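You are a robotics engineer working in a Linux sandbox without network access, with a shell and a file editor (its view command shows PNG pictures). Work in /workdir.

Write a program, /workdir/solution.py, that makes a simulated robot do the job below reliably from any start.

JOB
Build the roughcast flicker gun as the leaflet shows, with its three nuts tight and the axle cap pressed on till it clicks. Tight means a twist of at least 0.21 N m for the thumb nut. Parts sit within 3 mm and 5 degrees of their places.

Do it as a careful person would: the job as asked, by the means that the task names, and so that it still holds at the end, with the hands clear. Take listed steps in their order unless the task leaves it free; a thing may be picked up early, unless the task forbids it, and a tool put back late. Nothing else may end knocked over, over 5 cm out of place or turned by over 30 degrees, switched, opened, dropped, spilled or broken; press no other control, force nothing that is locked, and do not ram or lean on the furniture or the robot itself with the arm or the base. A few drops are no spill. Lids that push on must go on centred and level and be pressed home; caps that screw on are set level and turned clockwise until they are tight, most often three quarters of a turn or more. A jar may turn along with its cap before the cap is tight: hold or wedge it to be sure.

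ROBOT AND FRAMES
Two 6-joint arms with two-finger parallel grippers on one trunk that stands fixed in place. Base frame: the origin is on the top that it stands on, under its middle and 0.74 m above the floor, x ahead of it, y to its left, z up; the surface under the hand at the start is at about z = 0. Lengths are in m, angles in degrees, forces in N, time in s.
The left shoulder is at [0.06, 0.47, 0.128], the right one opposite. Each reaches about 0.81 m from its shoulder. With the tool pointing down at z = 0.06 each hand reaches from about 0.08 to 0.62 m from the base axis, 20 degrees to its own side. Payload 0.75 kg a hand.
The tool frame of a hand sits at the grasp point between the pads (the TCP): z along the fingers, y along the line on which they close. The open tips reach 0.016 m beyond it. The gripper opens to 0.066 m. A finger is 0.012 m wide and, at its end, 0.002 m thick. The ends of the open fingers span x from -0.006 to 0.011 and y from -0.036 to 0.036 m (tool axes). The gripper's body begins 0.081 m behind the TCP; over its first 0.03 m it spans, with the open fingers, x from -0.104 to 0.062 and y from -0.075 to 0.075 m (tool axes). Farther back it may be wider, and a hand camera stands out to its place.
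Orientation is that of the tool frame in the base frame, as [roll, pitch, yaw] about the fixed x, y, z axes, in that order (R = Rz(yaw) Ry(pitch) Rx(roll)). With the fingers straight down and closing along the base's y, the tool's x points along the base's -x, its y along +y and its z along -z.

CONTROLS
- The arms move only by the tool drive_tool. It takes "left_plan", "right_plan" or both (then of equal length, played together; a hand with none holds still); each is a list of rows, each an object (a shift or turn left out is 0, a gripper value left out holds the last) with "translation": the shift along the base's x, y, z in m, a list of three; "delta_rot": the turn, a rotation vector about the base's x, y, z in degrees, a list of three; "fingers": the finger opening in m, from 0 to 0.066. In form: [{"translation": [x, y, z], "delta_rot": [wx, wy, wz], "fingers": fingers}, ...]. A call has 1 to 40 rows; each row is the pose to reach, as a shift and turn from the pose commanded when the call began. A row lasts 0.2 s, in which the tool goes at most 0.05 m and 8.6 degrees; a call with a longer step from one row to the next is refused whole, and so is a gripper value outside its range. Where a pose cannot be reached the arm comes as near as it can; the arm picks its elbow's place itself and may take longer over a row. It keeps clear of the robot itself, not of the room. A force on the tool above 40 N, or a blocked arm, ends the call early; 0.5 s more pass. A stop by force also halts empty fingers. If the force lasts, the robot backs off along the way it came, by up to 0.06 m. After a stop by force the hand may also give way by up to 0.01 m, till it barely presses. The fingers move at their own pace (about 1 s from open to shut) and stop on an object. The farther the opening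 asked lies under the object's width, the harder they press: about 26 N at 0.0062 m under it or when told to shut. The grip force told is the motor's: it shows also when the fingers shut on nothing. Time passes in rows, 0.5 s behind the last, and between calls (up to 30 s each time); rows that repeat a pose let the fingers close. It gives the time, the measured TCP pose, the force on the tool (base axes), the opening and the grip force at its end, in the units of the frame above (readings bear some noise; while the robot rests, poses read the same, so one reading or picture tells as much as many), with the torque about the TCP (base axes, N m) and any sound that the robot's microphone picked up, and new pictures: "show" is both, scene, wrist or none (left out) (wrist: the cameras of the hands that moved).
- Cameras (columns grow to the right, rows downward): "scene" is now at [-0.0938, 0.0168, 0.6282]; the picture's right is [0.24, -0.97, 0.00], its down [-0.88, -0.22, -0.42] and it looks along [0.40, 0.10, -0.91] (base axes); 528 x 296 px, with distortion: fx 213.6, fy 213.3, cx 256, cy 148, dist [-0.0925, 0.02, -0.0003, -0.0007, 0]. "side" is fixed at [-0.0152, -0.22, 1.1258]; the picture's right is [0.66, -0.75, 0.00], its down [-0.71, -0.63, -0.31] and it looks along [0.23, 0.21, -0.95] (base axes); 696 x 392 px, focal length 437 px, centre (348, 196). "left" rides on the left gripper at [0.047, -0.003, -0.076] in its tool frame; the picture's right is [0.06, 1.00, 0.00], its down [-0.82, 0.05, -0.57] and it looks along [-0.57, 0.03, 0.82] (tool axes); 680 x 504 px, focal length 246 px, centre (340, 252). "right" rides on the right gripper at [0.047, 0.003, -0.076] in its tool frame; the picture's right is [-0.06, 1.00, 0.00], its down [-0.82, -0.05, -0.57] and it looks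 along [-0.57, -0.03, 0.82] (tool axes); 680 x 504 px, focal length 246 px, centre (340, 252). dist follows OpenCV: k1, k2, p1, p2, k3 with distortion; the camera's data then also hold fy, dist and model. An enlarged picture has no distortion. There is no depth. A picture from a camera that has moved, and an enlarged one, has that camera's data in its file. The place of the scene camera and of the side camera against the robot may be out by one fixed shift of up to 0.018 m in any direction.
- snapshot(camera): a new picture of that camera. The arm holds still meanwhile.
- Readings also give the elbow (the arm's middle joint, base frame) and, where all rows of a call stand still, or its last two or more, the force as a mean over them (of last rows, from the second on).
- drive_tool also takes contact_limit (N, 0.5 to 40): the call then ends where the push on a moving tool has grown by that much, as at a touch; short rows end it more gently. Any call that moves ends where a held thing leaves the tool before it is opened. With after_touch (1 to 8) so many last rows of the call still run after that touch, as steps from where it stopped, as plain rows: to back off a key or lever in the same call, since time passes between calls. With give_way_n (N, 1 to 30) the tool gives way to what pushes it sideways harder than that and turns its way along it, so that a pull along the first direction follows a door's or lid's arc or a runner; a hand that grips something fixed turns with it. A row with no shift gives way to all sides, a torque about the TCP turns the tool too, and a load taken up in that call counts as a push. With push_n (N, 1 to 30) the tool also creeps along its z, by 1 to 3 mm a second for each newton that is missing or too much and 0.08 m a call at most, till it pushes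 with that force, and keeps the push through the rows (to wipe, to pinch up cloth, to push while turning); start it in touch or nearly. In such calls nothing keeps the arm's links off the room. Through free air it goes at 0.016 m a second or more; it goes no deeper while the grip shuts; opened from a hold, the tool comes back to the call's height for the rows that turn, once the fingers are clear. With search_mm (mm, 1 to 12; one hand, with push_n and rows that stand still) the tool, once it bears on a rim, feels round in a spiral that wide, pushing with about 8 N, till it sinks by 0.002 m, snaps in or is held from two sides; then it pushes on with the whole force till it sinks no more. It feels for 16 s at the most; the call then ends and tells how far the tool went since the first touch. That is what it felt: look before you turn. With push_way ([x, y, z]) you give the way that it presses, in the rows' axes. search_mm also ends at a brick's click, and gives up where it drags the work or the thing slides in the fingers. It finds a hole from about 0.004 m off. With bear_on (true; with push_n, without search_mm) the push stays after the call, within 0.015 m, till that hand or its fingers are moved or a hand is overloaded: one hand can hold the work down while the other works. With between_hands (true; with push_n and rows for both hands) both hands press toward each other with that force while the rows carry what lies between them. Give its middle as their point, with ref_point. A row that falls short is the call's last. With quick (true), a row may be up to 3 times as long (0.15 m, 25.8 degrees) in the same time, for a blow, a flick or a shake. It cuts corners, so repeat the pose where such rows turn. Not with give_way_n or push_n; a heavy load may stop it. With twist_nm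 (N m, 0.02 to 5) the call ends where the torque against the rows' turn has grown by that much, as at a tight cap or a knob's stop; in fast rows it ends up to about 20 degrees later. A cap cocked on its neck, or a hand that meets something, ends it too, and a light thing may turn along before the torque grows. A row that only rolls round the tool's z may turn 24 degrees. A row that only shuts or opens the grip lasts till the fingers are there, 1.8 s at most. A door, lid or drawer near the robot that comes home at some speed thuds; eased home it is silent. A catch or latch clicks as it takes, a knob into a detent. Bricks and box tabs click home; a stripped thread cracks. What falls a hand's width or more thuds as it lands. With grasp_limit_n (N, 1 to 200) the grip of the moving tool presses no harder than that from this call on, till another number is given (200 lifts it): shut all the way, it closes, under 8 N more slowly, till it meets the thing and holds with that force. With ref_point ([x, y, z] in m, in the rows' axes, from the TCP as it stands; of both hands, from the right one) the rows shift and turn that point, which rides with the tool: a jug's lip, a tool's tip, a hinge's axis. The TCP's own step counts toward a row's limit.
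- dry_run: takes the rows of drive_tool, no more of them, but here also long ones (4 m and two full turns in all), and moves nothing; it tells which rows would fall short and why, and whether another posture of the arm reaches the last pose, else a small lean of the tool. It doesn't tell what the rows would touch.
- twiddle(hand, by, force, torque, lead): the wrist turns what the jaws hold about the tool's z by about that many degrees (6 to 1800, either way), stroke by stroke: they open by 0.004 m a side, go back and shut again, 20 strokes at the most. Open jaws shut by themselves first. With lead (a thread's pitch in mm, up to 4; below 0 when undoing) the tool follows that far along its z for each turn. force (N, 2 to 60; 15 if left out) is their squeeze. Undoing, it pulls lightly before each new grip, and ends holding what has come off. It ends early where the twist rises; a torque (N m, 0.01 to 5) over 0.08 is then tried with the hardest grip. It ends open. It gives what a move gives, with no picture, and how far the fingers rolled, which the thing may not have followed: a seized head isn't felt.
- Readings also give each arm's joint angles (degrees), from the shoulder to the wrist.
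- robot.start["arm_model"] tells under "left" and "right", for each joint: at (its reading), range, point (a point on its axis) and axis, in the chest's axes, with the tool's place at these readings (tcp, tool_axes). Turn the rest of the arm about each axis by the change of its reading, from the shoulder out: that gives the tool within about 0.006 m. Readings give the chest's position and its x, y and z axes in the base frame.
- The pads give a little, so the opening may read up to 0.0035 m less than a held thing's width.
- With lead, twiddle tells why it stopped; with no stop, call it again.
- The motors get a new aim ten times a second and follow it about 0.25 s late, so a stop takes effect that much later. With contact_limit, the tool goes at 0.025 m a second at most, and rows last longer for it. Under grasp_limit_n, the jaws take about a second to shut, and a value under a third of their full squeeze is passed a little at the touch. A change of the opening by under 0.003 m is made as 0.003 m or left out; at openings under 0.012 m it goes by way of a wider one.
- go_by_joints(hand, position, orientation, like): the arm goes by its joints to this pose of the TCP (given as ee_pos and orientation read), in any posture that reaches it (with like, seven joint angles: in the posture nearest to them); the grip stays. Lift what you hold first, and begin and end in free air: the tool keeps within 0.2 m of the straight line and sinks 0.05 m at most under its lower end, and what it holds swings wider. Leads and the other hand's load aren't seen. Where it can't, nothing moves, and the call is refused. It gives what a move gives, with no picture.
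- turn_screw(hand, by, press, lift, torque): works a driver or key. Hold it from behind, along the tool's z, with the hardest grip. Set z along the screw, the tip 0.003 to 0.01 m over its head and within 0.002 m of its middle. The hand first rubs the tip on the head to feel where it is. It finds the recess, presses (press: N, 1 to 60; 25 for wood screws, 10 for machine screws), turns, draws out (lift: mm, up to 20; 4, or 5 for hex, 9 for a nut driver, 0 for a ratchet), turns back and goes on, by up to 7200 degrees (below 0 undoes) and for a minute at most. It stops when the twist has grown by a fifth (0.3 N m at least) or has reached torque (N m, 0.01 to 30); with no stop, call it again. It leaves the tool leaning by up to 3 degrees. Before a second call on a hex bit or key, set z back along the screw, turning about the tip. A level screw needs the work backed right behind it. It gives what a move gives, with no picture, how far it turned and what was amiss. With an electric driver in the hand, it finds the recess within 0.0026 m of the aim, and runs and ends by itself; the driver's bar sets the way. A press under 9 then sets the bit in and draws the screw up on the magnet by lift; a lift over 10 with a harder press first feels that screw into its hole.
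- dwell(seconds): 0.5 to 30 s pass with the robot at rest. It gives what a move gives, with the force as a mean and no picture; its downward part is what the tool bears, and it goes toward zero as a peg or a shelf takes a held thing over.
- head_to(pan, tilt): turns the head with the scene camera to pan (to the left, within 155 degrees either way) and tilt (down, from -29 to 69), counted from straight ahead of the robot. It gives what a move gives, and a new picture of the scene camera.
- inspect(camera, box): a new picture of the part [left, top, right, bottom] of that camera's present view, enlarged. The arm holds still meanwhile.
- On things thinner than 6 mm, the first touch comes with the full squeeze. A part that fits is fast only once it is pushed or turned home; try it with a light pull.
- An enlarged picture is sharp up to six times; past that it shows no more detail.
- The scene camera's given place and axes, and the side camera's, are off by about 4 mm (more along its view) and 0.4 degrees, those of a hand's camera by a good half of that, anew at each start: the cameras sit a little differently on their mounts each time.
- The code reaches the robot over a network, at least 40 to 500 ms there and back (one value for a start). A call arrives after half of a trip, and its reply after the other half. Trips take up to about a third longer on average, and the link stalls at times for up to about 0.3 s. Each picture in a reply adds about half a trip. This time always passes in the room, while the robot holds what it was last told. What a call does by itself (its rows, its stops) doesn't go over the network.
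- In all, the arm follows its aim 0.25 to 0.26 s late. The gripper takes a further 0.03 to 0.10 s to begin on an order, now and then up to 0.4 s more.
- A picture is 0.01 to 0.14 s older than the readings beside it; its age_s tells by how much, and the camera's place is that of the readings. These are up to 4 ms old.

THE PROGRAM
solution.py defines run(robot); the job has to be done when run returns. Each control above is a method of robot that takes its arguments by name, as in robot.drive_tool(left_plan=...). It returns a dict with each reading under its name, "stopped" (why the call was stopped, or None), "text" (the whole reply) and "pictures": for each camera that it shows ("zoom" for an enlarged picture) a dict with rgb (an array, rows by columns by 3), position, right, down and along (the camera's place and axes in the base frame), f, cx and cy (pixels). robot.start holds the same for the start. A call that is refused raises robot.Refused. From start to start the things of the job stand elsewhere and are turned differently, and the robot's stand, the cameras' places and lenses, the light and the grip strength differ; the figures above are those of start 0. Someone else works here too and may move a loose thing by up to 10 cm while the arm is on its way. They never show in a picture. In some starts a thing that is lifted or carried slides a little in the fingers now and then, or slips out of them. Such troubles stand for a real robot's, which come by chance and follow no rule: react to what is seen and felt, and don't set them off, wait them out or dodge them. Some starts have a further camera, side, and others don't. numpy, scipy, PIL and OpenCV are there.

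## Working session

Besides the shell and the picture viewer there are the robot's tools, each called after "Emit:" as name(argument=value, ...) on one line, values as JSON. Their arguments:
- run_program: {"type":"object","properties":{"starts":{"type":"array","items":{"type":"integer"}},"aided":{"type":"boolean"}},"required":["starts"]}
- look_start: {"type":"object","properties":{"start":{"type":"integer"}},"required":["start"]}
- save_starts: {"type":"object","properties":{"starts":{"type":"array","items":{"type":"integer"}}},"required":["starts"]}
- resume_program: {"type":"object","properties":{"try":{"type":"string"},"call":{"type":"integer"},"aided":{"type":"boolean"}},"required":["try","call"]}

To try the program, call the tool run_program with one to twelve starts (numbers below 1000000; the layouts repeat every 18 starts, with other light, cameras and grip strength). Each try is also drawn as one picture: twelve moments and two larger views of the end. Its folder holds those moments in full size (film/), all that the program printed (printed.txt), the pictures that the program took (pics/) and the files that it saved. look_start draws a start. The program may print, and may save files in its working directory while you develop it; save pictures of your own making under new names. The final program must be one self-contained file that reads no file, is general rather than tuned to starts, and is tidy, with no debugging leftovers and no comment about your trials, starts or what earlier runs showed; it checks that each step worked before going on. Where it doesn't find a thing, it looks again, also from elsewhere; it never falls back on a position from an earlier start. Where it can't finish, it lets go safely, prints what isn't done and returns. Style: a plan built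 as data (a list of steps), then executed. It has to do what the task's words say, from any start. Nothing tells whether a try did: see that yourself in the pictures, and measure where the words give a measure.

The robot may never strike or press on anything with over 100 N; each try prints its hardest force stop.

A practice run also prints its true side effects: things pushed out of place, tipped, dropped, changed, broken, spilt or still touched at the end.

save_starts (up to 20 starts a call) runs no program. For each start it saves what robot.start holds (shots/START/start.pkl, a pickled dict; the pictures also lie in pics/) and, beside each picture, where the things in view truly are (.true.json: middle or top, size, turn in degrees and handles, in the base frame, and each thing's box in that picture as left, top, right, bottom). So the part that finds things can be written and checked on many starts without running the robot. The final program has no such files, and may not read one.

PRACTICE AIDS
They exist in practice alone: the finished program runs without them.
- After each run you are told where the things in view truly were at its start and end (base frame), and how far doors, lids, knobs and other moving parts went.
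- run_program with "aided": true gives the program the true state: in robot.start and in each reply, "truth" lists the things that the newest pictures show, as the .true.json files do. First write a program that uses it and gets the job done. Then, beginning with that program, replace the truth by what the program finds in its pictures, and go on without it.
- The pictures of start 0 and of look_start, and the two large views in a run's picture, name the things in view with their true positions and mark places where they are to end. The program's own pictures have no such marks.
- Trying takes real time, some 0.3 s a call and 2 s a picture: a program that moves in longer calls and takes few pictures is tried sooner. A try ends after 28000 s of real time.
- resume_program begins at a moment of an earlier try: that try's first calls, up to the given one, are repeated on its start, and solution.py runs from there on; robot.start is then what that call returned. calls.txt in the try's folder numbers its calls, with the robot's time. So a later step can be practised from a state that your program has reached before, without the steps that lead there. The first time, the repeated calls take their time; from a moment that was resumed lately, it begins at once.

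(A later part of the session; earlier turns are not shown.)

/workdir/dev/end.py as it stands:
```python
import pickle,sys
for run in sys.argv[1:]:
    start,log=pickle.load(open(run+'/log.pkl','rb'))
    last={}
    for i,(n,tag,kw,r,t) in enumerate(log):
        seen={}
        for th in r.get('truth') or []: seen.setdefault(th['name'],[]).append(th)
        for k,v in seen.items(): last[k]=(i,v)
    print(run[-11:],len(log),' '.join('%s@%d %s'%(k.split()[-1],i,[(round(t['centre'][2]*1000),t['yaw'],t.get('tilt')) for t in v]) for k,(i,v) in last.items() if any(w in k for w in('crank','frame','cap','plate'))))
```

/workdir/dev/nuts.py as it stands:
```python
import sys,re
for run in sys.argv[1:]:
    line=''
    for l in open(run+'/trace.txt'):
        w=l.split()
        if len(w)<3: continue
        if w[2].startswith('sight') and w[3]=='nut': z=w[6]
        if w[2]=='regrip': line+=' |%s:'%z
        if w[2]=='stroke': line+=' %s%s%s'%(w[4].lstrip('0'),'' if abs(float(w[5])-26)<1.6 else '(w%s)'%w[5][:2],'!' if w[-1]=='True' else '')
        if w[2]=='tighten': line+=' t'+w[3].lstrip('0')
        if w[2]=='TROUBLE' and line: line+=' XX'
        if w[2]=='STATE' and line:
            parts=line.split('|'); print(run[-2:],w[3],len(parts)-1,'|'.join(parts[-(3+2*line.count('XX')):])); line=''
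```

Emit:
run_program(starts=[59,60,61,62,63,64,65,66,67,68,69,70], aided=true)

```text
start 59: the program ran to its end; ended at 1362 s after 789 calls; force stops 0; side effects: none; picture: runs/040_start59/film.png
truly, at the start (base frame, m): flicker gun frame middle [0.357, 0.043, 0.085], turned -85.0 degrees; square shaft middle [0.315, 0.46, 0.092], turned -90.0 degrees; spring comb wheel middle [0.226, 0.229, 0.009], turned -88.0 degrees; nylon spacer middle [0.342, -0.471, 0.006], turned -41.0 degrees; spring comb wheel middle [0.097, 0.266, 0.009], turned -1.0 degrees; nylon spacer middle [0.08, -0.261, 0.006], turned -97.0 degrees; spring comb wheel middle [0.238, -0.145, 0.009], turned -99.0 degrees; nylon spacer middle [0.424, -0.358, 0.006], turned 70.0 degrees; spring comb wheel middle [0.264, -0.286, 0.009], turned -91.0 degrees; flicker bar middle [0.38, 0.46, 0.07], turned -90.0 degrees; wooden carrying handle middle [0.301, 0.353, 0.056], turned -158.0 degrees; curved hood middle [0.412, -0.161, 0.056], turned -89.0 degrees; upper side plate middle [0.428, 0.277, 0.013], turned -90.0 degrees; crank middle [0.498, 0.023, 0.025], turned -88.0 degrees; thumb nut middle [0.137, 0.169, 0.007], turned -35.0 degrees; thumb nut middle [0.194, 0.05, 0.007], turned -61.0 degrees
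truly, at the end (base frame, m): flicker gun frame middle [0.357, 0.044, 0.085], turned -86.0 degrees; square shaft middle [0.354, 0.038, 0.082], turned -175.0 degrees; spring comb wheel middle [0.355, 0.038, 0.016], turned -85.0 degrees; spring comb wheel middle [0.355, 0.038, 0.076], turned -85.0 degrees; nylon spacer middle [0.354, 0.038, 0.091], turned 154.0 degrees; spring comb wheel middle [0.354, 0.038, 0.046], turned -85.0 degrees; spring comb wheel middle [0.354, 0.038, 0.106], turned -85.0 degrees; flicker bar middle [0.371, -0.02, 0.06], turned -161.0 degrees; wooden carrying handle middle [0.421, 0.128, 0.06], turned -162.0 degrees; curved hood middle [0.353, 0.027, 0.06], turned -85.0 degrees; upper side plate middle [0.357, 0.044, 0.13], turned -86.0 degrees; crank middle [0.357, 0.005, 0.167], turned -85.0 degrees; thumb nut middle [0.422, 0.128, 0.128], turned -70.0 degrees; thumb nut middle [0.426, 0.024, 0.128], turned -42.0 degrees; thumb nut middle [0.287, -0.048, 0.128], turned -87.0 degrees; axle cap middle [0.354, 0.038, 0.168], turned 152.0 degrees
DONE
wall 1869 cpu 262 calls 789

start 60: the program ran to its end; ended at 1336 s after 814 calls; force stops 0; side effects: none; picture: runs/040_start60/film.png
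truly, at the start (base frame, m): flicker gun frame middle [0.335, 0.044, 0.085], turned -82.0 degrees; square shaft middle [0.315, 0.46, 0.092], turned -90.0 degrees; spring comb wheel middle [0.213, 0.225, 0.009], turned -89.0 degrees; nylon spacer middle [0.181, -0.328, 0.006], turned -60.0 degrees; spring comb wheel middle [0.217, 0.382, 0.009], turned -160.0 degrees; nylon spacer middle [0.397, -0.383, 0.006], turned -135.0 degrees; spring comb wheel middle [0.086, -0.111, 0.009], turned -4.0 degrees; nylon spacer middle [0.156, -0.222, 0.006], turned -100.0 degrees; spring comb wheel middle [0.589, -0.324, 0.009], turned 98.0 degrees; flicker bar middle [0.38, 0.46, 0.07], turned -90.0 degrees; wooden carrying handle middle [0.259, 0.511, 0.056], turned 159.0 degrees; curved hood middle [0.357, -0.211, 0.056], turned 179.0 degrees; upper side plate middle [0.439, 0.29, 0.013], turned -90.0 degrees; crank middle [0.496, 0.0, 0.025], turned -85.0 degrees; thumb nut middle [0.077, 0.022, 0.007], turned 4.0 degrees; thumb nut middle [0.19, 0.082, 0.007], turned 126.0 degrees
truly, at the end (base frame, m): flicker gun frame middle [0.335, 0.046, 0.085], turned -82.0 degrees; square shaft middle [0.332, 0.04, 0.082], turned -171.0 degrees; spring comb wheel middle [0.333, 0.04, 0.016], turned -81.0 degrees; nylon spacer middle [0.332, 0.041, 0.091], turned 68.0 degrees; nylon spacer middle [0.332, 0.041, 0.031], turned -128.0 degrees; spring comb wheel middle [0.332, 0.04, 0.046], turned 9.0 degrees; nylon spacer middle [0.333, 0.041, 0.061], turned 144.0 degrees; spring comb wheel middle [0.333, 0.04, 0.076], turned -171.0 degrees; flicker bar middle [0.353, -0.017, 0.06], turned -157.0 degrees; wooden carrying handle middle [0.395, 0.135, 0.06], turned 3.0 degrees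; curved hood middle [0.332, 0.03, 0.06], turned -82.0 degrees; upper side plate middle [0.334, 0.046, 0.13], turned -82.0 degrees; crank middle [0.337, 0.009, 0.167], turned -81.0 degrees; thumb nut middle [0.271, -0.05, 0.128], turned 123.0 degrees; thumb nut middle [0.405, 0.031, 0.128], turned 63.0 degrees; thumb nut middle [0.395, 0.135, 0.128], turned 142.0 degrees
DONE
wall 1882 cpu 263 calls 814

start 61: the program ran to its end; ended at 1607 s after 834 calls; force stops 0; side effects: none; picture: runs/040_start61/film.png
truly, at the start (base frame, m): flicker gun frame middle [0.277, 0.042, 0.085], turned -93.0 degrees; square shaft middle [0.265, 0.46, 0.092], turned -90.0 degrees; spring comb wheel middle [0.209, 0.224, 0.009], turned -86.0 degrees; nylon spacer middle [0.091, -0.14, 0.006], turned -39.0 degrees; spring comb wheel middle [0.191, 0.351, 0.009], turned -171.0 degrees; nylon spacer middle [0.277, -0.383, 0.006], turned 128.0 degrees; spring comb wheel middle [0.215, -0.14, 0.009], turned -90.0 degrees; nylon spacer middle [0.378, -0.488, 0.006], turned 69.0 degrees; spring comb wheel middle [0.176, -0.273, 0.009], turned 169.0 degrees; flicker bar middle [0.33, 0.46, 0.07], turned -90.0 degrees; wooden carrying handle middle [0.193, 0.442, 0.056], turned -49.0 degrees; curved hood middle [0.365, -0.222, 0.056], turned -91.0 degrees; upper side plate middle [0.383, 0.278, 0.013], turned -92.0 degrees; crank middle [0.438, 0.01, 0.025], turned -93.0 degrees; thumb nut middle [0.109, -0.026, 0.007], turned 151.0 degrees; thumb nut middle [0.011, -0.11, 0.007], turned 110.0 degrees
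truly, at the end (base frame, m): flicker gun frame middle [0.275, 0.044, 0.085], turned -90.0 degrees; square shaft middle [0.271, 0.039, 0.082], turned 180.0 degrees; spring comb wheel middle [0.271, 0.038, 0.016], turned -91.0 degrees; nylon spacer middle [0.271, 0.039, 0.031], turned -16.0 degrees; spring comb wheel middle [0.272, 0.038, 0.106], turned 90.0 degrees; nylon spacer middle [0.271, 0.039, 0.091], turned 172.0 degrees; spring comb wheel middle [0.271, 0.038, 0.046], turned -91.0 degrees; nylon spacer middle [0.271, 0.039, 0.061], turned 154.0 degrees; spring comb wheel middle [0.272, 0.038, 0.076], turned 180.0 degrees; flicker bar middle [0.284, -0.021, 0.06], turned -166.0 degrees; wooden carrying handle middle [0.346, 0.123, 0.06], turned 112.0 degrees; curved hood middle [0.27, 0.028, 0.06], turned -90.0 degrees; upper side plate middle [0.275, 0.044, 0.13], turned -90.0 degrees; crank middle [0.271, 0.006, 0.167], turned -90.0 degrees; thumb nut middle [0.198, -0.041, 0.128], turned 43.0 degrees; thumb nut middle [0.343, 0.019, 0.128], turned 134.0 degrees
first wheel: the left hand lost what it held
third wheel: the wheel is not on its seat
DONE
wall 2052 cpu 334 calls 834

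start 62: the program ran to its end; ended at 1434 s after 828 calls; force stops 0; side effects: none; picture: runs/040_start62/film.png
truly, at the start (base frame, m): flicker gun frame middle [0.36, 0.033, 0.085], turned -93.0 degrees; square shaft middle [0.315, 0.46, 0.092], turned -90.0 degrees; spring comb wheel middle [0.228, 0.222, 0.009], turned -77.0 degrees; nylon spacer middle [0.208, -0.239, 0.006], turned -77.0 degrees; spring comb wheel middle [0.08, 0.317, 0.009], turned -158.0 degrees; nylon spacer middle [0.103, -0.358, 0.006], turned 162.0 degrees; spring comb wheel middle [0.273, -0.141, 0.009], turned -86.0 degrees; nylon spacer middle [0.302, -0.295, 0.006], turned -91.0 degrees; spring comb wheel middle [0.094, -0.245, 0.009], turned -168.0 degrees; flicker bar middle [0.38, 0.46, 0.07], turned -90.0 degrees; wooden carrying handle middle [0.304, 0.551, 0.056], turned -102.0 degrees; curved hood middle [0.432, -0.204, 0.056], turned -88.0 degrees; upper side plate middle [0.429, 0.289, 0.013], turned -88.0 degrees; crank middle [0.498, 0.06, 0.025], turned -92.0 degrees; thumb nut middle [0.082, -0.115, 0.007], turned -46.0 degrees; thumb nut middle [0.122, 0.059, 0.007], turned 115.0 degrees
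truly, at the end (base frame, m): flicker gun frame middle [0.366, 0.044, 0.085], turned -89.0 degrees; square shaft middle [0.363, 0.038, 0.082], turned -179.0 degrees; spring comb wheel middle [0.363, 0.038, 0.016], turned -90.0 degrees; nylon spacer middle [0.363, 0.039, 0.031], turned 163.0 degrees; spring comb wheel middle [0.363, 0.038, 0.106], turned 91.0 degrees; nylon spacer middle [0.363, 0.039, 0.091], turned -77.0 degrees; spring comb wheel middle [0.363, 0.038, 0.046], turned -89.0 degrees; nylon spacer middle [0.363, 0.038, 0.061], turned -119.0 degrees; spring comb wheel middle [0.363, 0.038, 0.076], turned -179.0 degrees; flicker bar middle [0.376, -0.02, 0.06], turned -165.0 degrees; wooden carrying handle middle [0.435, 0.126, 0.06], turned 115.0 degrees; curved hood middle [0.362, 0.028, 0.06], turned -89.0 degrees; upper side plate middle [0.367, 0.044, 0.13], turned -89.0 degrees; crank middle [0.363, 0.006, 0.167], turned -89.0 degrees; thumb nut middle [0.291, -0.043, 0.128], turned -46.0 degrees; thumb nut middle [0.435, 0.126, 0.128], turned 104.0 degrees
DONE
wall 2004 cpu 283 calls 828

start 63: the program ran to its end; ended at 1795 s after 1116 calls; force stops 0; side effects: none; picture: runs/040_start63/film.png
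truly, at the start (base frame, m): flicker gun frame middle [0.345, 0.144, 0.085], turned -85.0 degrees; square shaft middle [0.315, 0.56, 0.092], turned -90.0 degrees; spring comb wheel middle [0.258, 0.332, 0.009], turned -92.0 degrees; nylon spacer middle [0.433, -0.265, 0.006], turned -2.0 degrees; spring comb wheel middle [0.258, 0.465, 0.009], turned -93.0 degrees; nylon spacer middle [0.605, -0.253, 0.006], turned 57.0 degrees; spring comb wheel middle [0.149, 0.064, 0.009], turned -94.0 degrees; nylon spacer middle [0.172, -0.121, 0.006], turned -101.0 degrees; spring comb wheel middle [0.164, -0.289, 0.009], turned 73.0 degrees; flicker bar middle [0.38, 0.56, 0.07], turned -90.0 degrees; wooden carrying handle middle [0.285, 0.635, 0.056], turned -37.0 degrees; curved hood middle [0.429, -0.13, 0.056], turned -90.0 degrees; upper side plate middle [0.431, 0.408, 0.013], turned -90.0 degrees; crank middle [0.489, 0.045, 0.025], turned -83.0 degrees; thumb nut middle [0.117, 0.261, 0.007], turned -132.0 degrees; thumb nut middle [0.262, -0.08, 0.007], turned -136.0 degrees
truly, at the end (base frame, m): flicker gun frame middle [0.343, 0.143, 0.085], turned -83.0 degrees; square shaft middle [0.34, 0.137, 0.082], turned -173.0 degrees; spring comb wheel middle [0.34, 0.137, 0.016], turned -83.0 degrees; nylon spacer middle [0.339, 0.137, 0.061], turned -86.0 degrees; spring comb wheel middle [0.34, 0.138, 0.076], turned -173.0 degrees; nylon spacer middle [0.34, 0.137, 0.091], turned 37.0 degrees; spring comb wheel middle [0.34, 0.137, 0.046], turned -83.0 degrees; nylon spacer middle [0.34, 0.137, 0.031], turned -95.0 degrees; spring comb wheel middle [0.339, 0.137, 0.106], turned -173.0 degrees; flicker bar middle [0.359, 0.081, 0.06], turned -165.0 degrees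; wooden carrying handle middle [0.404, 0.231, 0.06], turned -106.0 degrees; curved hood middle [0.34, 0.127, 0.06], turned -84.0 degrees; upper side plate middle [0.343, 0.143, 0.13], turned -84.0 degrees; crank middle [0.344, 0.106, 0.167], turned -83.0 degrees; thumb nut middle [0.404, 0.231, 0.128], turned -160.0 degrees; thumb nut middle [0.277, 0.049, 0.128], turned -107.0 degrees
handle: the handle is not where it was
DONE
wall 2641 cpu 627 calls 1116

start 64: the program ran to its end; ended at 1430 s after 826 calls; force stops 0; side effects: none; picture: runs/040_start64/film.png
truly, at the start (base frame, m): flicker gun frame middle [0.311, 0.033, 0.085], turned -86.0 degrees; square shaft middle [0.315, 0.46, 0.092], turned -90.0 degrees; spring comb wheel middle [0.226, 0.223, 0.009], turned -95.0 degrees; nylon spacer middle [0.108, -0.222, 0.006], turned 8.0 degrees; spring comb wheel middle [0.183, 0.358, 0.009], turned 103.0 degrees; nylon spacer middle [0.149, -0.106, 0.006], turned 123.0 degrees; spring comb wheel middle [0.266, -0.161, 0.009], turned -90.0 degrees; nylon spacer middle [0.353, -0.478, 0.006], turned -54.0 degrees; spring comb wheel middle [0.243, -0.338, 0.009], turned -165.0 degrees; flicker bar middle [0.38, 0.46, 0.07], turned -90.0 degrees; wooden carrying handle middle [0.382, 0.519, 0.056], turned 67.0 degrees; curved hood middle [0.431, -0.21, 0.056], turned -88.0 degrees; upper side plate middle [0.607, 0.36, 0.013], turned -180.0 degrees; crank middle [0.457, 0.196, 0.025], turned -21.0 degrees; thumb nut middle [0.177, -0.021, 0.007], turned 141.0 degrees; thumb nut middle [0.15, 0.107, 0.007], turned -137.0 degrees
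truly, at the end (base frame, m): flicker gun frame middle [0.308, 0.032, 0.085], turned -86.0 degrees; square shaft middle [0.304, 0.026, 0.082], turned -177.0 degrees; spring comb wheel middle [0.304, 0.027, 0.016], turned -88.0 degrees; nylon spacer middle [0.304, 0.027, 0.091], turned -101.0 degrees; spring comb wheel middle [0.305, 0.026, 0.106], turned -176.0 degrees; nylon spacer middle [0.304, 0.026, 0.031], turned 146.0 degrees; spring comb wheel middle [0.304, 0.027, 0.046], turned -88.0 degrees; nylon spacer middle [0.304, 0.027, 0.061], turned -72.0 degrees; spring comb wheel middle [0.305, 0.026, 0.076], turned -178.0 degrees; flicker bar middle [0.321, -0.032, 0.06], turned -160.0 degrees; wooden carrying handle middle [0.373, 0.117, 0.06], turned 70.0 degrees; curved hood middle [0.304, 0.016, 0.06], turned -86.0 degrees; upper side plate middle [0.308, 0.032, 0.13], turned -85.0 degrees; crank middle [0.306, -0.005, 0.167], turned -87.0 degrees; thumb nut middle [0.237, -0.059, 0.128], turned 0.0 degrees; thumb nut middle [0.373, 0.117, 0.128], turned -161.0 degrees
DONE
wall 1886 cpu 258 calls 826

start 65: the program ran to its end; ended at 1334 s after 892 calls; force stops 0; side effects: none; picture: runs/040_start65/film.png
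truly, at the start (base frame, m): flicker gun frame middle [0.317, 0.138, 0.085], turned -86.0 degrees; square shaft middle [0.315, 0.56, 0.092], turned -90.0 degrees; spring comb wheel middle [0.256, 0.314, 0.009], turned -89.0 degrees; nylon spacer middle [0.245, -0.26, 0.006], turned -143.0 degrees; spring comb wheel middle [0.263, 0.443, 0.009], turned -84.0 degrees; nylon spacer middle [0.186, -0.321, 0.006], turned 161.0 degrees; spring comb wheel middle [0.128, 0.02, 0.009], turned 97.0 degrees; nylon spacer middle [0.44, -0.059, 0.006], turned 77.0 degrees; spring comb wheel middle [0.245, -0.152, 0.009], turned -52.0 degrees; flicker bar middle [0.38, 0.56, 0.07], turned -90.0 degrees; wooden carrying handle middle [0.322, 0.646, 0.056], turned -37.0 degrees; curved hood middle [0.49, -0.287, 0.056], turned -33.0 degrees; upper side plate middle [0.428, 0.384, 0.013], turned -91.0 degrees; crank middle [0.49, 0.15, 0.025], turned -94.0 degrees; thumb nut middle [0.178, 0.207, 0.007], turned -103.0 degrees; thumb nut middle [0.06, 0.313, 0.007], turned 87.0 degrees
truly, at the end (base frame, m): flicker gun frame middle [0.317, 0.137, 0.085], turned -86.0 degrees; square shaft middle [0.313, 0.131, 0.082], turned -176.0 degrees; spring comb wheel middle [0.313, 0.131, 0.016], turned -85.0 degrees; nylon spacer middle [0.314, 0.131, 0.061], turned 113.0 degrees; spring comb wheel middle [0.313, 0.131, 0.046], turned -86.0 degrees; nylon spacer middle [0.313, 0.131, 0.091], turned 64.0 degrees; spring comb wheel middle [0.313, 0.132, 0.076], turned 94.0 degrees; nylon spacer middle [0.313, 0.132, 0.031], turned 79.0 degrees; spring comb wheel middle [0.314, 0.132, 0.106], turned 4.0 degrees; flicker bar middle [0.33, 0.073, 0.06], turned -167.0 degrees; wooden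 carrying handle middle [0.381, 0.221, 0.06], turned 55.0 degrees; curved hood middle [0.313, 0.121, 0.06], turned -86.0 degrees; upper side plate middle [0.316, 0.138, 0.13], turned -86.0 degrees; crank middle [0.316, 0.1, 0.168], turned -85.0 degrees; thumb nut middle [0.385, 0.117, 0.128], turned 25.0 degrees; thumb nut middle [0.246, 0.046, 0.128], turned -109.0 degrees
third wheel: the wheel is not on its seat
DONE
wall 1933 cpu 291 calls 892

start 66: the program ran to its end; ended at 1372 s after 881 calls; force stops 0; side effects: none; picture: runs/040_start66/film.png
truly, at the start (base frame, m): flicker gun frame middle [0.319, 0.144, 0.085], turned -97.0 degrees; square shaft middle [0.315, 0.56, 0.092], turned -90.0 degrees; spring comb wheel middle [0.265, 0.32, 0.009], turned -90.0 degrees; nylon spacer middle [0.463, -0.229, 0.006], turned -23.0 degrees; spring comb wheel middle [0.248, 0.457, 0.009], turned -90.0 degrees; nylon spacer middle [0.29, -0.251, 0.006], turned -108.0 degrees; spring comb wheel middle [0.249, -0.047, 0.009], turned -86.0 degrees; nylon spacer middle [0.215, -0.28, 0.006], turned 101.0 degrees; spring comb wheel middle [0.191, -0.181, 0.009], turned -108.0 degrees; flicker bar middle [0.38, 0.56, 0.07], turned -90.0 degrees; wooden carrying handle middle [0.236, 0.559, 0.056], turned 120.0 degrees; curved hood middle [0.42, -0.105, 0.056], turned -84.0 degrees; upper side plate middle [0.426, 0.374, 0.013], turned -93.0 degrees; crank middle [0.473, 0.092, 0.025], turned -80.0 degrees; thumb nut middle [0.122, 0.089, 0.007], turned 20.0 degrees; thumb nut middle [0.148, -0.037, 0.007], turned 73.0 degrees
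truly, at the end (base frame, m): flicker gun frame middle [0.32, 0.147, 0.085], turned -97.0 degrees; square shaft middle [0.315, 0.142, 0.082], turned 174.0 degrees; spring comb wheel middle [0.315, 0.142, 0.016], turned -93.0 degrees; nylon spacer middle [0.315, 0.142, 0.031], turned -111.0 degrees; spring comb wheel middle [0.315, 0.142, 0.076], turned -95.0 degrees; nylon spacer middle [0.315, 0.142, 0.091], turned -172.0 degrees; spring comb wheel middle [0.315, 0.142, 0.046], turned -96.0 degrees; nylon spacer middle [0.316, 0.142, 0.061], turned 8.0 degrees; spring comb wheel middle [0.316, 0.142, 0.106], turned -6.0 degrees; flicker bar middle [0.321, 0.082, 0.06], turned -177.0 degrees; wooden carrying handle middle [0.4, 0.218, 0.06], turned 52.0 degrees; curved hood middle [0.313, 0.132, 0.06], turned -97.0 degrees; upper side plate middle [0.321, 0.147, 0.13], turned -97.0 degrees; crank middle [0.312, 0.111, 0.167], turned -96.0 degrees; thumb nut middle [0.233, 0.071, 0.128], turned 22.0 degrees; thumb nut middle [0.384, 0.115, 0.128], turned 70.0 degrees
fourth wheel: the wheel is not where it was
DONE
wall 1952 cpu 275 calls 881

start 67: the program ran to its end; ended at 1428 s after 826 calls; force stops 0; side effects: none; picture: runs/040_start67/film.png
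truly, at the start (base frame, m): flicker gun frame middle [0.372, 0.039, 0.085], turned -83.0 degrees; square shaft middle [0.315, 0.46, 0.092], turned -90.0 degrees; spring comb wheel middle [0.265, 0.22, 0.009], turned -90.0 degrees; nylon spacer middle [0.425, -0.336, 0.006], turned -157.0 degrees; spring comb wheel middle [0.144, 0.31, 0.009], turned 93.0 degrees; nylon spacer middle [0.283, -0.45, 0.006], turned 89.0 degrees; spring comb wheel middle [0.254, -0.165, 0.009], turned -97.0 degrees; nylon spacer middle [0.395, -0.448, 0.006], turned 103.0 degrees; spring comb wheel middle [0.143, -0.313, 0.009], turned 176.0 degrees; flicker bar middle [0.38, 0.46, 0.07], turned -90.0 degrees; wooden carrying handle middle [0.471, 0.542, 0.029], turned -2.0 degrees; curved hood middle [0.429, -0.206, 0.056], turned -87.0 degrees; upper side plate middle [0.424, 0.296, 0.013], turned -92.0 degrees; crank middle [0.584, 0.277, 0.025], turned 142.0 degrees; thumb nut middle [0.229, 0.036, 0.007], turned -89.0 degrees; thumb nut middle [0.141, 0.011, 0.007], turned 33.0 degrees
truly, at the end (base frame, m): flicker gun frame middle [0.372, 0.039, 0.085], turned -83.0 degrees; square shaft middle [0.369, 0.034, 0.082], turned -172.0 degrees; spring comb wheel middle [0.369, 0.034, 0.016], turned -82.0 degrees; nylon spacer middle [0.369, 0.033, 0.031], turned 113.0 degrees; spring comb wheel middle [0.37, 0.034, 0.076], turned -82.0 degrees; nylon spacer middle [0.369, 0.034, 0.091], turned 129.0 degrees; spring comb wheel middle [0.369, 0.034, 0.046], turned -82.0 degrees; nylon spacer middle [0.369, 0.034, 0.061], turned 156.0 degrees; spring comb wheel middle [0.369, 0.034, 0.106], turned -83.0 degrees; flicker bar middle [0.388, -0.023, 0.06], turned -158.0 degrees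; wooden carrying handle middle [0.433, 0.128, 0.06], turned -166.0 degrees; curved hood middle [0.369, 0.023, 0.06], turned -83.0 degrees; upper side plate middle [0.373, 0.04, 0.13], turned -83.0 degrees; crank middle [0.374, 0.002, 0.167], turned -82.0 degrees; thumb nut middle [0.306, -0.055, 0.128], turned -104.0 degrees; thumb nut middle [0.442, 0.024, 0.128], turned 49.0 degrees
handle: the handle has moved
DONE
wall 1934 cpu 291 calls 826

start 68: the program ran to its end; ended at 1714 s after 882 calls; force stops 0; side effects: none; picture: runs/040_start68/film.png
truly, at the start (base frame, m): flicker gun frame middle [0.354, 0.034, 0.085], turned -92.0 degrees; square shaft middle [0.315, 0.46, 0.092], turned -90.0 degrees; spring comb wheel middle [0.272, 0.214, 0.009], turned -83.0 degrees; nylon spacer middle [0.413, -0.371, 0.006], turned 134.0 degrees; spring comb wheel middle [0.137, 0.195, 0.009], turned 96.0 degrees; nylon spacer middle [0.335, -0.336, 0.006], turned -168.0 degrees; spring comb wheel middle [0.265, -0.139, 0.009], turned -93.0 degrees; nylon spacer middle [0.485, -0.468, 0.006], turned -172.0 degrees; spring comb wheel middle [0.142, -0.293, 0.009], turned 130.0 degrees; flicker bar middle [0.38, 0.46, 0.07], turned -90.0 degrees; wooden carrying handle middle [0.478, 0.449, 0.07], turned 80.0 degrees; curved hood middle [0.423, -0.195, 0.056], turned -87.0 degrees; upper side plate middle [0.439, 0.29, 0.013], turned -90.0 degrees; crank middle [0.491, 0.049, 0.025], turned -89.0 degrees; thumb nut middle [0.189, -0.05, 0.007], turned -9.0 degrees; thumb nut middle [0.284, 0.331, 0.007], turned 108.0 degrees
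truly, at the end (base frame, m): flicker gun frame middle [0.352, 0.043, 0.085], turned -88.0 degrees; square shaft middle [0.349, 0.038, 0.082], turned -177.0 degrees; spring comb wheel middle [0.349, 0.038, 0.016], turned -87.0 degrees; nylon spacer middle [0.349, 0.039, 0.061], turned 168.0 degrees; spring comb wheel middle [0.349, 0.038, 0.046], turned 93.0 degrees; nylon spacer middle [0.349, 0.038, 0.091], turned 107.0 degrees; spring comb wheel middle [0.349, 0.038, 0.076], turned -87.0 degrees; nylon spacer middle [0.349, 0.037, 0.031], turned -116.0 degrees; spring comb wheel middle [0.349, 0.038, 0.106], turned 3.0 degrees; flicker bar middle [0.364, -0.021, 0.06], turned -163.0 degrees; wooden carrying handle middle [0.42, 0.125, 0.06], turned 57.0 degrees; curved hood middle [0.348, 0.027, 0.06], turned -88.0 degrees; upper side plate middle [0.353, 0.044, 0.13], turned -88.0 degrees; crank middle [0.35, 0.006, 0.167], turned -87.0 degrees; thumb nut middle [0.42, 0.021, 0.128], turned -38.0 degrees; thumb nut middle [0.42, 0.126, 0.128], turned 21.0 degrees
second spacer: the spacer is not where it was
handle: the handle has moved
tighten the second nut: the nut slid out of the fingers
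DONE
wall 2035 cpu 287 calls 882

start 69: the program ran to its end; ended at 1316 s after 839 calls; force stops 0; side effects: none; picture: runs/040_start69/film.png
truly, at the start (base frame, m): flicker gun frame middle [0.341, 0.043, 0.085], turned -84.0 degrees; square shaft middle [0.315, 0.46, 0.092], turned -90.0 degrees; spring comb wheel middle [0.262, 0.242, 0.009], turned -91.0 degrees; nylon spacer middle [0.47, -0.399, 0.006], turned -111.0 degrees; spring comb wheel middle [0.065, 0.315, 0.009], turned 92.0 degrees; nylon spacer middle [0.148, -0.144, 0.006], turned 126.0 degrees; spring comb wheel middle [0.254, -0.14, 0.009], turned -82.0 degrees; nylon spacer middle [0.098, -0.275, 0.006], turned 105.0 degrees; spring comb wheel middle [0.316, -0.457, 0.009], turned -5.0 degrees; flicker bar middle [0.38, 0.46, 0.07], turned -90.0 degrees; wooden carrying handle middle [0.563, 0.36, 0.056], turned -178.0 degrees; curved hood middle [0.426, -0.259, 0.056], turned -97.0 degrees; upper side plate middle [0.423, 0.281, 0.013], turned -91.0 degrees; crank middle [0.485, -0.007, 0.025], turned -90.0 degrees; thumb nut middle [0.192, 0.085, 0.007], turned -107.0 degrees; thumb nut middle [0.166, 0.218, 0.007], turned 22.0 degrees
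truly, at the end (base frame, m): flicker gun frame middle [0.343, 0.047, 0.085], turned -82.0 degrees; square shaft middle [0.34, 0.041, 0.082], turned -172.0 degrees; spring comb wheel middle [0.34, 0.041, 0.016], turned -82.0 degrees; nylon spacer middle [0.34, 0.042, 0.061], turned -69.0 degrees; spring comb wheel middle [0.34, 0.041, 0.106], turned -82.0 degrees; nylon spacer middle [0.34, 0.042, 0.031], turned 174.0 degrees; spring comb wheel middle [0.34, 0.041, 0.046], turned -82.0 degrees; nylon spacer middle [0.34, 0.042, 0.091], turned -157.0 degrees; spring comb wheel middle [0.339, 0.041, 0.076], turned 98.0 degrees; flicker bar middle [0.359, -0.016, 0.06], turned -158.0 degrees; wooden carrying handle middle [0.402, 0.135, 0.06], turned 151.0 degrees; curved hood middle [0.34, 0.03, 0.06], turned -83.0 degrees; upper side plate middle [0.343, 0.047, 0.13], turned -83.0 degrees; crank middle [0.344, 0.009, 0.167], turned -83.0 degrees; thumb nut middle [0.413, 0.032, 0.128], turned -127.0 degrees; thumb nut middle [0.403, 0.135, 0.128], turned -8.0 degrees
upper plate: the left hand lost what it held
tighten the second nut: the nut slid out of the fingers
DONE
wall 1863 cpu 266 calls 839

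start 70: the program ran to its end; ended at 1515 s after 845 calls; force stops 0; side effects: none; picture: runs/040_start70/film.png
truly, at the start (base frame, m): flicker gun frame middle [0.337, 0.031, 0.085], turned -91.0 degrees; square shaft middle [0.315, 0.46, 0.092], turned -90.0 degrees; spring comb wheel middle [0.101, 0.137, 0.009], turned 18.0 degrees; nylon spacer middle [0.3, -0.174, 0.006], turned -85.0 degrees; spring comb wheel middle [0.257, 0.29, 0.009], turned 82.0 degrees; nylon spacer middle [0.433, -0.274, 0.006], turned 94.0 degrees; spring comb wheel middle [0.119, -0.147, 0.009], turned 9.0 degrees; nylon spacer middle [0.233, -0.111, 0.006], turned -21.0 degrees; spring comb wheel middle [0.288, -0.315, 0.009], turned 128.0 degrees; flicker bar middle [0.38, 0.46, 0.07], turned -90.0 degrees; wooden carrying handle middle [0.531, 0.483, 0.056], turned 34.0 degrees; curved hood middle [0.563, -0.359, 0.056], turned 87.0 degrees; upper side plate middle [0.439, 0.29, 0.013], turned -90.0 degrees; crank middle [0.468, -0.057, 0.025], turned -101.0 degrees; thumb nut middle [0.356, -0.137, 0.007], turned 117.0 degrees; thumb nut middle [0.161, -0.01, 0.007], turned 43.0 degrees
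truly, at the end (base frame, m): flicker gun frame middle [0.336, 0.034, 0.085], turned -89.0 degrees; square shaft middle [0.332, 0.029, 0.082], turned -179.0 degrees; spring comb wheel middle [0.332, 0.028, 0.046], turned 1.0 degrees; nylon spacer middle [0.332, 0.028, 0.031], turned -105.0 degrees; spring comb wheel middle [0.332, 0.029, 0.016], turned 91.0 degrees; spring comb wheel middle [0.332, 0.029, 0.076], turned 2.0 degrees; nylon spacer middle [0.332, 0.029, 0.091], turned -89.0 degrees; spring comb wheel middle [0.333, 0.029, 0.106], turned -89.0 degrees; flicker bar middle [0.346, -0.031, 0.06], turned -164.0 degrees; wooden carrying handle middle [0.405, 0.115, 0.06], turned -21.0 degrees; curved hood middle [0.331, 0.018, 0.06], turned -89.0 degrees; upper side plate middle [0.336, 0.034, 0.13], turned -89.0 degrees; crank middle [0.332, -0.003, 0.167], turned -89.0 degrees; thumb nut middle [0.26, -0.053, 0.128], turned -125.0 degrees; thumb nut middle [0.405, 0.115, 0.128], turned 137.0 degrees; thumb nut middle [0.404, 0.011, 0.128], turned -17.0 degrees
first spacer: the spacer is not where it was
DONE
wall 1930 cpu 268 calls 845
```

```bash
cd /workdir; python3 dev/nuts.py runs/040_start* | cut -c1-230; python3 dev/end.py runs/040_start* | cut -c1-250
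```

```text
59 s15 8 122.7: .10 .10 .12 .08 .09 .12 |121.5: .07 .11 .07 .10 .33 |120.6: t.40 t.51
59 s17 10 122.6: .10 .17 .11 .15 .12 .10 |121.4: .09 .14 .13 .14 .26 |120.9: t.34 t.53 t.58
59 s19 10 121.4: t.24 t.21 t.24 t.29 t.29 t.30 t.24 t.31 t.27 t.32 t.30 t.31 t.31 t.30 |121.0: -0.10! |121.0: t.31 t.03 t.24 t.09 t.26 t.41 t.42
60 s15 9 121.8: .10 .07 .13 .11 .12 .14 |120.8: -0.23! |120.8: t.39 t.43 t.40 t.46 t.46
60 s17 9 123.2: .06 .12 .08 .11 .08 .10 |121.7: .08 .19 .14 .08 .26 -0.12! |121.2: t.01 t.11 t.24 t.37 t.45 t.36 t.37 t.40 t.40 t.44 t.38 t.34 t.61 t.09
60 s19 8 122.9: .09 .13 .08 .11 .08 .06 |122.1: .10 .13 .23 .40 |121.3: t.31 t.28 t.30 t.37 t.35 t.33 t.34 t.37 t.41 t.39 t.41 t.47
61 s15 9 122.2: .09 .10 .09 .11 .22 .33 |121.1: |121.1: t.29 t.20 t.12 t-0.06 t.06 t.31 t.48 t.59
61 s17 11 122.8: .09 .12 .18 .19 .01! |121.9: |121.9: t.43 t.46
61 s19 8 123.5: .07 |122.3: .13 .22 .32 |121.7: t.30 t.31 t.32 t.33 t.31 t.31 t.35 t.32 t.35 t.34 t.39 t.40 t.38 t.41
62 s15 9 121.8: .08 .08 .09 .11 .15 .06 |120.8: -0.10! |120.7: t.38 t.49 t.56
62 s17 13 122.0: .14 .14 .08 .16 .16 .20 |120.8: -0.15! |120.7: t.35 t.41 t.40 t.48 t.53
62 s19 8 122.8: .11 .14 .12 .15 .19 .12 |121.6: .11 .15 .20 .12 -0.14! |121.1: t.44 t.39 t.26 t.26 t.15 t.00 t.15 t.42 t.48
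63 s15 13 120.6: |120.6: -0.17! |120.5: t.28 t.38 t.42 t.52
63 s17 8 122.7: .08 .11 .08 .09 .07 .07 |121.5: .09 .09 .06 .12 .31 |120.9: t.38 t.47 t.52
63 s19 18 121.4: t.25 t.26 t.21 t.29 t.27 t.26 t.32 t.32 t.31 t.31 t.33 t.28 t.37 t.36 |121.0: -0.07! |121.2: t.13 t.34 t.42 t.45
64 s15 8 123.0: .09 .08 .09 .10 .08 .09 |122.0: .07 .11 .08 .11 -0.14! |121.0: t.33 t.30 t.24 t.22 t.17 t-0.01 t.02 t.18 t.31 t.45 t.45
64 s17 11 123.4: .13 |122.3: .13 .06 .12 .09 .26 |121.3: t.16 t.20 t.26 t.24 t.24 t.33 t.30 t.29 t.33 t.49 t.39 t.37 t.46 t.40
64 s19 10 121.6: t.17 t.01 t.09 t.11 t.28 t.28 t.30 t.30 t.29 t.31 t.28 t.32 t.30 t.37 |121.5: -0.22! |121.3: t.05 t.08 t.02 t.23 t.37 t.38 t.37 t.39 t.44 t.44
65 s15 10 120.5: t.15 t.21 t.21 t.23 t.25 t.25 t.31 t.28 t.28 t.27 t.27 t.31 t.28 t.32 |120.3: -0.25! |120.5: t.04 t.19 t.35 t.47 t.46
65 s17 8 123.0: .10 .07 .06 .05 .12 .09 |121.4: .10 .14 .05 .21 -0.12! |120.8: t.26 t.27 t.26 t.16 t.09 t.10 t.19 t.42 t.44
65 s19 9 122.8: .08 .08 .06 .06 .04 .09 |121.3: .26 |121.7: t.14 t.06 t.12 t.23 t.25 t.29 t.30 t.33 t.31 t.30 t.34 t.33 t.37 t.33
66 s15 8 122.8: .08 .11 .11 .12 .11 .12 |121.7: .08 .09 .08 .11 .16 -0.07! |121.0: t.36 t.43 t.36 t.48 t.54
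66 s17 8 123.0: .09 .12 .05 .12 .13 .11 |121.8: .12 .12 .08 .19 -0.11! |121.0: t.30 t.24 t.18 t.07 t.13 t.34 t.46 t.49
66 s19 8 123.0: .14 .11 .09 .11 .11 .10 |121.8: .15 .23 .36 |121.4: t.36 t.36 t.36 t.40 t.40 t.41 t.41 t.37 t.29 t.23 t.14 t.03 t.06 t.30
67 s15 9 122.4: .10 .09 .08 .09 .08 .10 |121.4: -0.20! |121.2: t.36 t.42 t.46
67 s17 10 123.9: .09 |122.5: .13 .13 .13 .15 -0.09! |121.6: t.45 t.51
67 s19 8 123.0: .08 .09 .05 .09 .09 .11 |121.8: .15 .16 .26 |121.4: t.30 t.28 t.28 t.28 t.29 t.32 t.32 t.36 t.34 t.36 t.35 t.39 t.35 t.32
68 s15 8 122.9: .09 .14 .13 .12 .07 .09 |121.8: .08 .11 .09 .12 .06 -0.12! |120.9: t.42 t.43
68 s17 16 123.2: .14 .10 .14 .15 .09 .12 |122.1: |122.1: .16 .17 .10 .17 .11 -0.02(w0.)! XX |121.2: -0.03! |121.0: t.45 t.44
68 s19 8 123.0: .12 .06 .07 .08 .12 .09 |121.7: .12 .13 .20 .20 -0.16! |121.1: t.45 t.41 t.42 t.39 t.42 t.47
69 s15 9 123.3: .07 |122.1: .09 .13 .08 .07 .10 .40 |121.4: t.12 t-0.00 t.03 t.30 t.40 t.49 t.54
69 s17 19 123.5: .13 |122.2: |122.2: .14 .10 .11 .12 .16 .05(w20)! XX |121.4: -0.21! |121.5: t.43 t.48
69 s19 10 123.2: .07 .10 .09 .09 .13 .09 |122.0: .12 .12 .17 .33 |121.6: t.30 t.34 t.33 t.33 t.36 t.33 t.37 t.36 t.38 t.39 t.43 t.41
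70 s15 14 121.0: |121.0: -0.15! |120.9: t.35 t.37 t.46 t.41
70 s17 15 121.1: |121.1: |121.1: t.06 t-0.05 t.21 t.32 t.50 t.58
70 s19 13 121.9: .06 .14 .24 .37 |121.2: |121.2: t.37 t.39 t.41 t.45 t.46
040_start59 789 frame@788 [(85, -86.0, 0)] plate@788 [(130, -86.0, 0)] crank@788 [(167, -85.0, 2)]
040_start60 814 frame@813 [(85, -82.0, 0)] plate@813 [(130, -82.0, 0)] crank@813 [(167, -81.0, 2)]
040_start61 834 frame@833 [(85, -90.0, 0)] plate@833 [(130, -90.0, 0)] crank@833 [(167, -90.0, 2)]
040_start62 828 frame@827 [(85, -89.0, 0)] plate@827 [(130, -89.0, 0)] crank@827 [(167, -89.0, 2)]
040_start63 1116 frame@1115 [(85, -83.0, 0)] plate@1115 [(130, -84.0, 0)] crank@1115 [(167, -83.0, 2)]
040_start64 826 frame@825 [(85, -86.0, 0)] plate@825 [(130, -85.0, 0)] crank@825 [(167, -87.0, 2)]
040_start65 892 frame@891 [(85, -86.0, 0)] plate@891 [(130, -86.0, 0)] crank@891 [(168, -85.0, 2)]
040_start66 881 frame@880 [(85, -97.0, 0)] plate@880 [(130, -97.0, 0)] crank@880 [(167, -96.0, 2)]
040_start67 826 frame@825 [(85, -83.0, 0)] plate@825 [(130, -83.0, 0)] crank@825 [(167, -82.0, 2)]
040_start68 882 frame@881 [(85, -88.0, 0)] plate@881 [(130, -88.0, 0)] crank@881 [(167, -87.0, 2)]
040_start69 839 frame@838 [(85, -82.0, 0)] plate@838 [(130, -83.0, 0)] crank@838 [(167, -83.0, 2)]
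040_start70 845 frame@844 [(85, -89.0, 0)] plate@844 [(130, -89.0, 0)] crank@844 [(167, -89.0, 2)]
```

View /workdir/runs/040_start62/film.png

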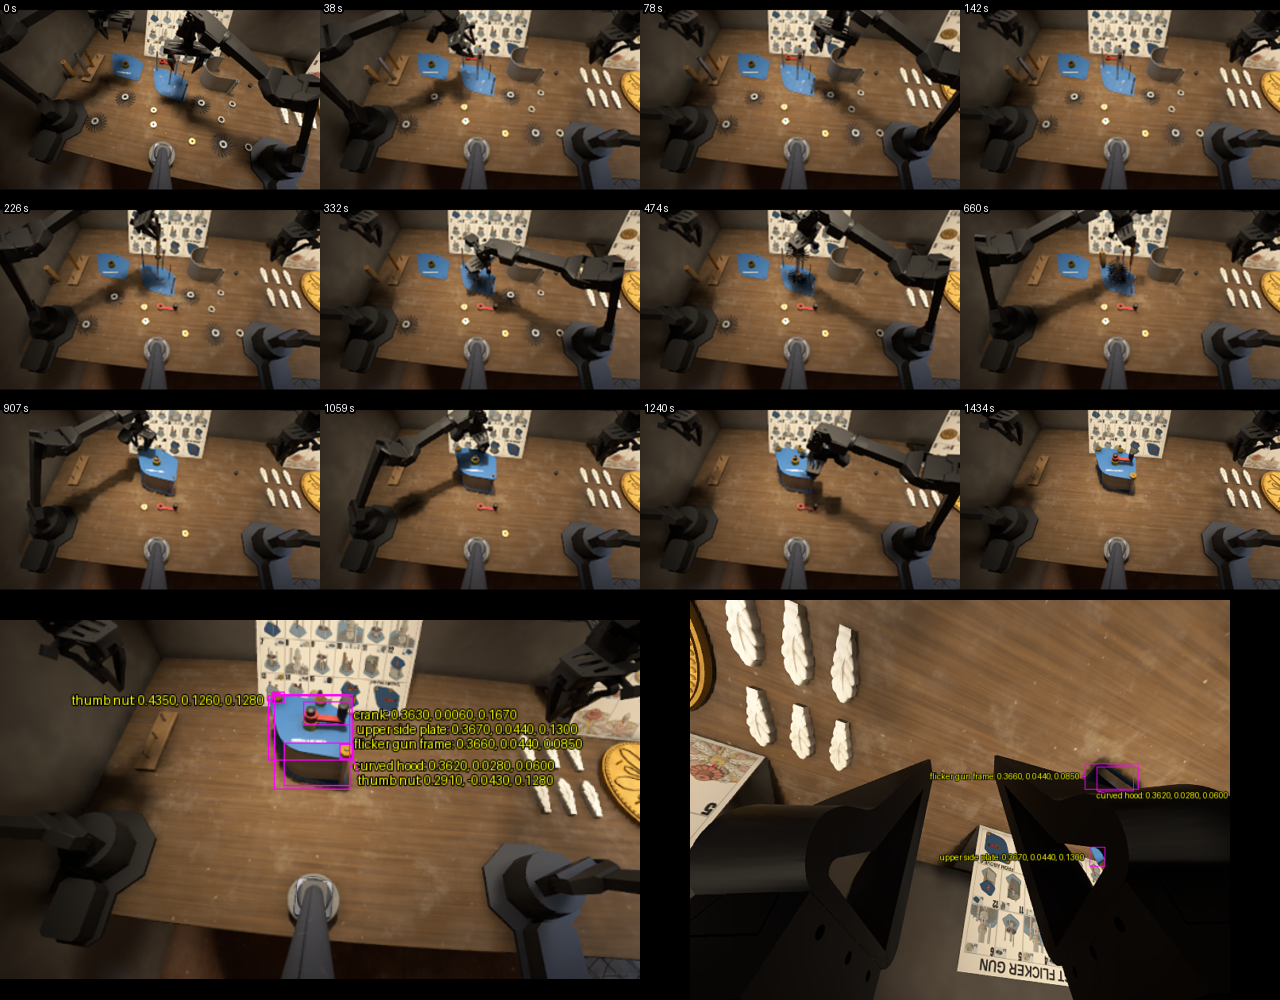

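```bash
cd /workdir; grep -n "TROUBLE\|survey\|search\|STATE\|detour" runs/040_start63/trace.txt | cut -c1-200 | head -60
```

```text
1:71 104s survey#1 gone new (leaflet <537.9 94.1 0.0 y-0.3 t0.0>) (frame <345.9 137.8 -0.0 y-84.9 t0.0>) (plate <432.5 401.4 -0.0 y-90.5 t0.0>) (hood <431.6 -120.9 -0.1 y-90.4 t0.0>) (rack <385.9 558.
2:71 104s STATE s0 71
3:71 104s detour crank 5.84 (left 0.31 <160.0 -40.0 0.0 y-129.9 t0.0>)
12:91 163s STATE s1 91
34:122 216s STATE s2 122
50:145 262s STATE s3 145
66:168 302s STATE s4 168
82:191 342s STATE s5 191
127:257 433s STATE s6 257
143:281 473s STATE s7 281
215:386 613s STATE s8 386
231:409 650s STATE s9 409
233:427 655s survey#73 gone new missing ['handle']
234:433 692s survey#74 gone new missing ['handle']
235:433 692s search handle right <500.8 -240.1 216.0 y74.0 t155.0>
236:440 729s survey#75 gone new missing ['handle']
237:440 729s search handle left <341.4 240.1 215.1 y-40.1 t169.6>
238:446 764s survey#76 gone new missing ['handle']
239:446 764s search handle left <580.7 404.0 215.2 y-56.0 t154.8>
240:453 793s survey#77 gone new missing ['handle']
241:453 793s search handle right <341.0 -79.7 214.4 y5.6 t170.1>
242:460 821s survey#78 gone new missing ['handle']
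243:460 821s search handle left <260.8 -1.4 218.6 y-115.0 t169.7>
244:467 855s survey#79 gone new (handle <307.9 451.8 0.0 y0.0 t0.0>) missing []
245:467 855s search handle right <338.8 -398.8 212.7 y68.9 t170.5>
248:472 865s TROUBLE handle the handle is not where it was
250:491 871s survey#82 gone new missing ['handle']
252:508 871s survey#84 gone new missing ['handle']
253:514 939s survey#85 gone new (handle <292.3 634.1 0.0 y-0.0 t0.0>) missing []
254:514 939s search handle left <340.7 318.4 214.7 y17.5 t170.0>
273:540 987s STATE s10 540
289:563 1021s STATE s11 563
309:594 1060s STATE s12 594
326:618 1095s STATE s13 618
345:645 1133s STATE s14 645
390:740 1276s STATE s15 740
406:764 1314s STATE s16 764
442:844 1440s STATE s17 844
459:884 1476s STATE s18 884
521:1001 1638s STATE s19 1001
537:1024 1666s STATE s20 1024
601:1115 1787s STATE s21 1115
602:1115 1787s STATE s22 1115
603:1116 1795s STATE s23 1116
```

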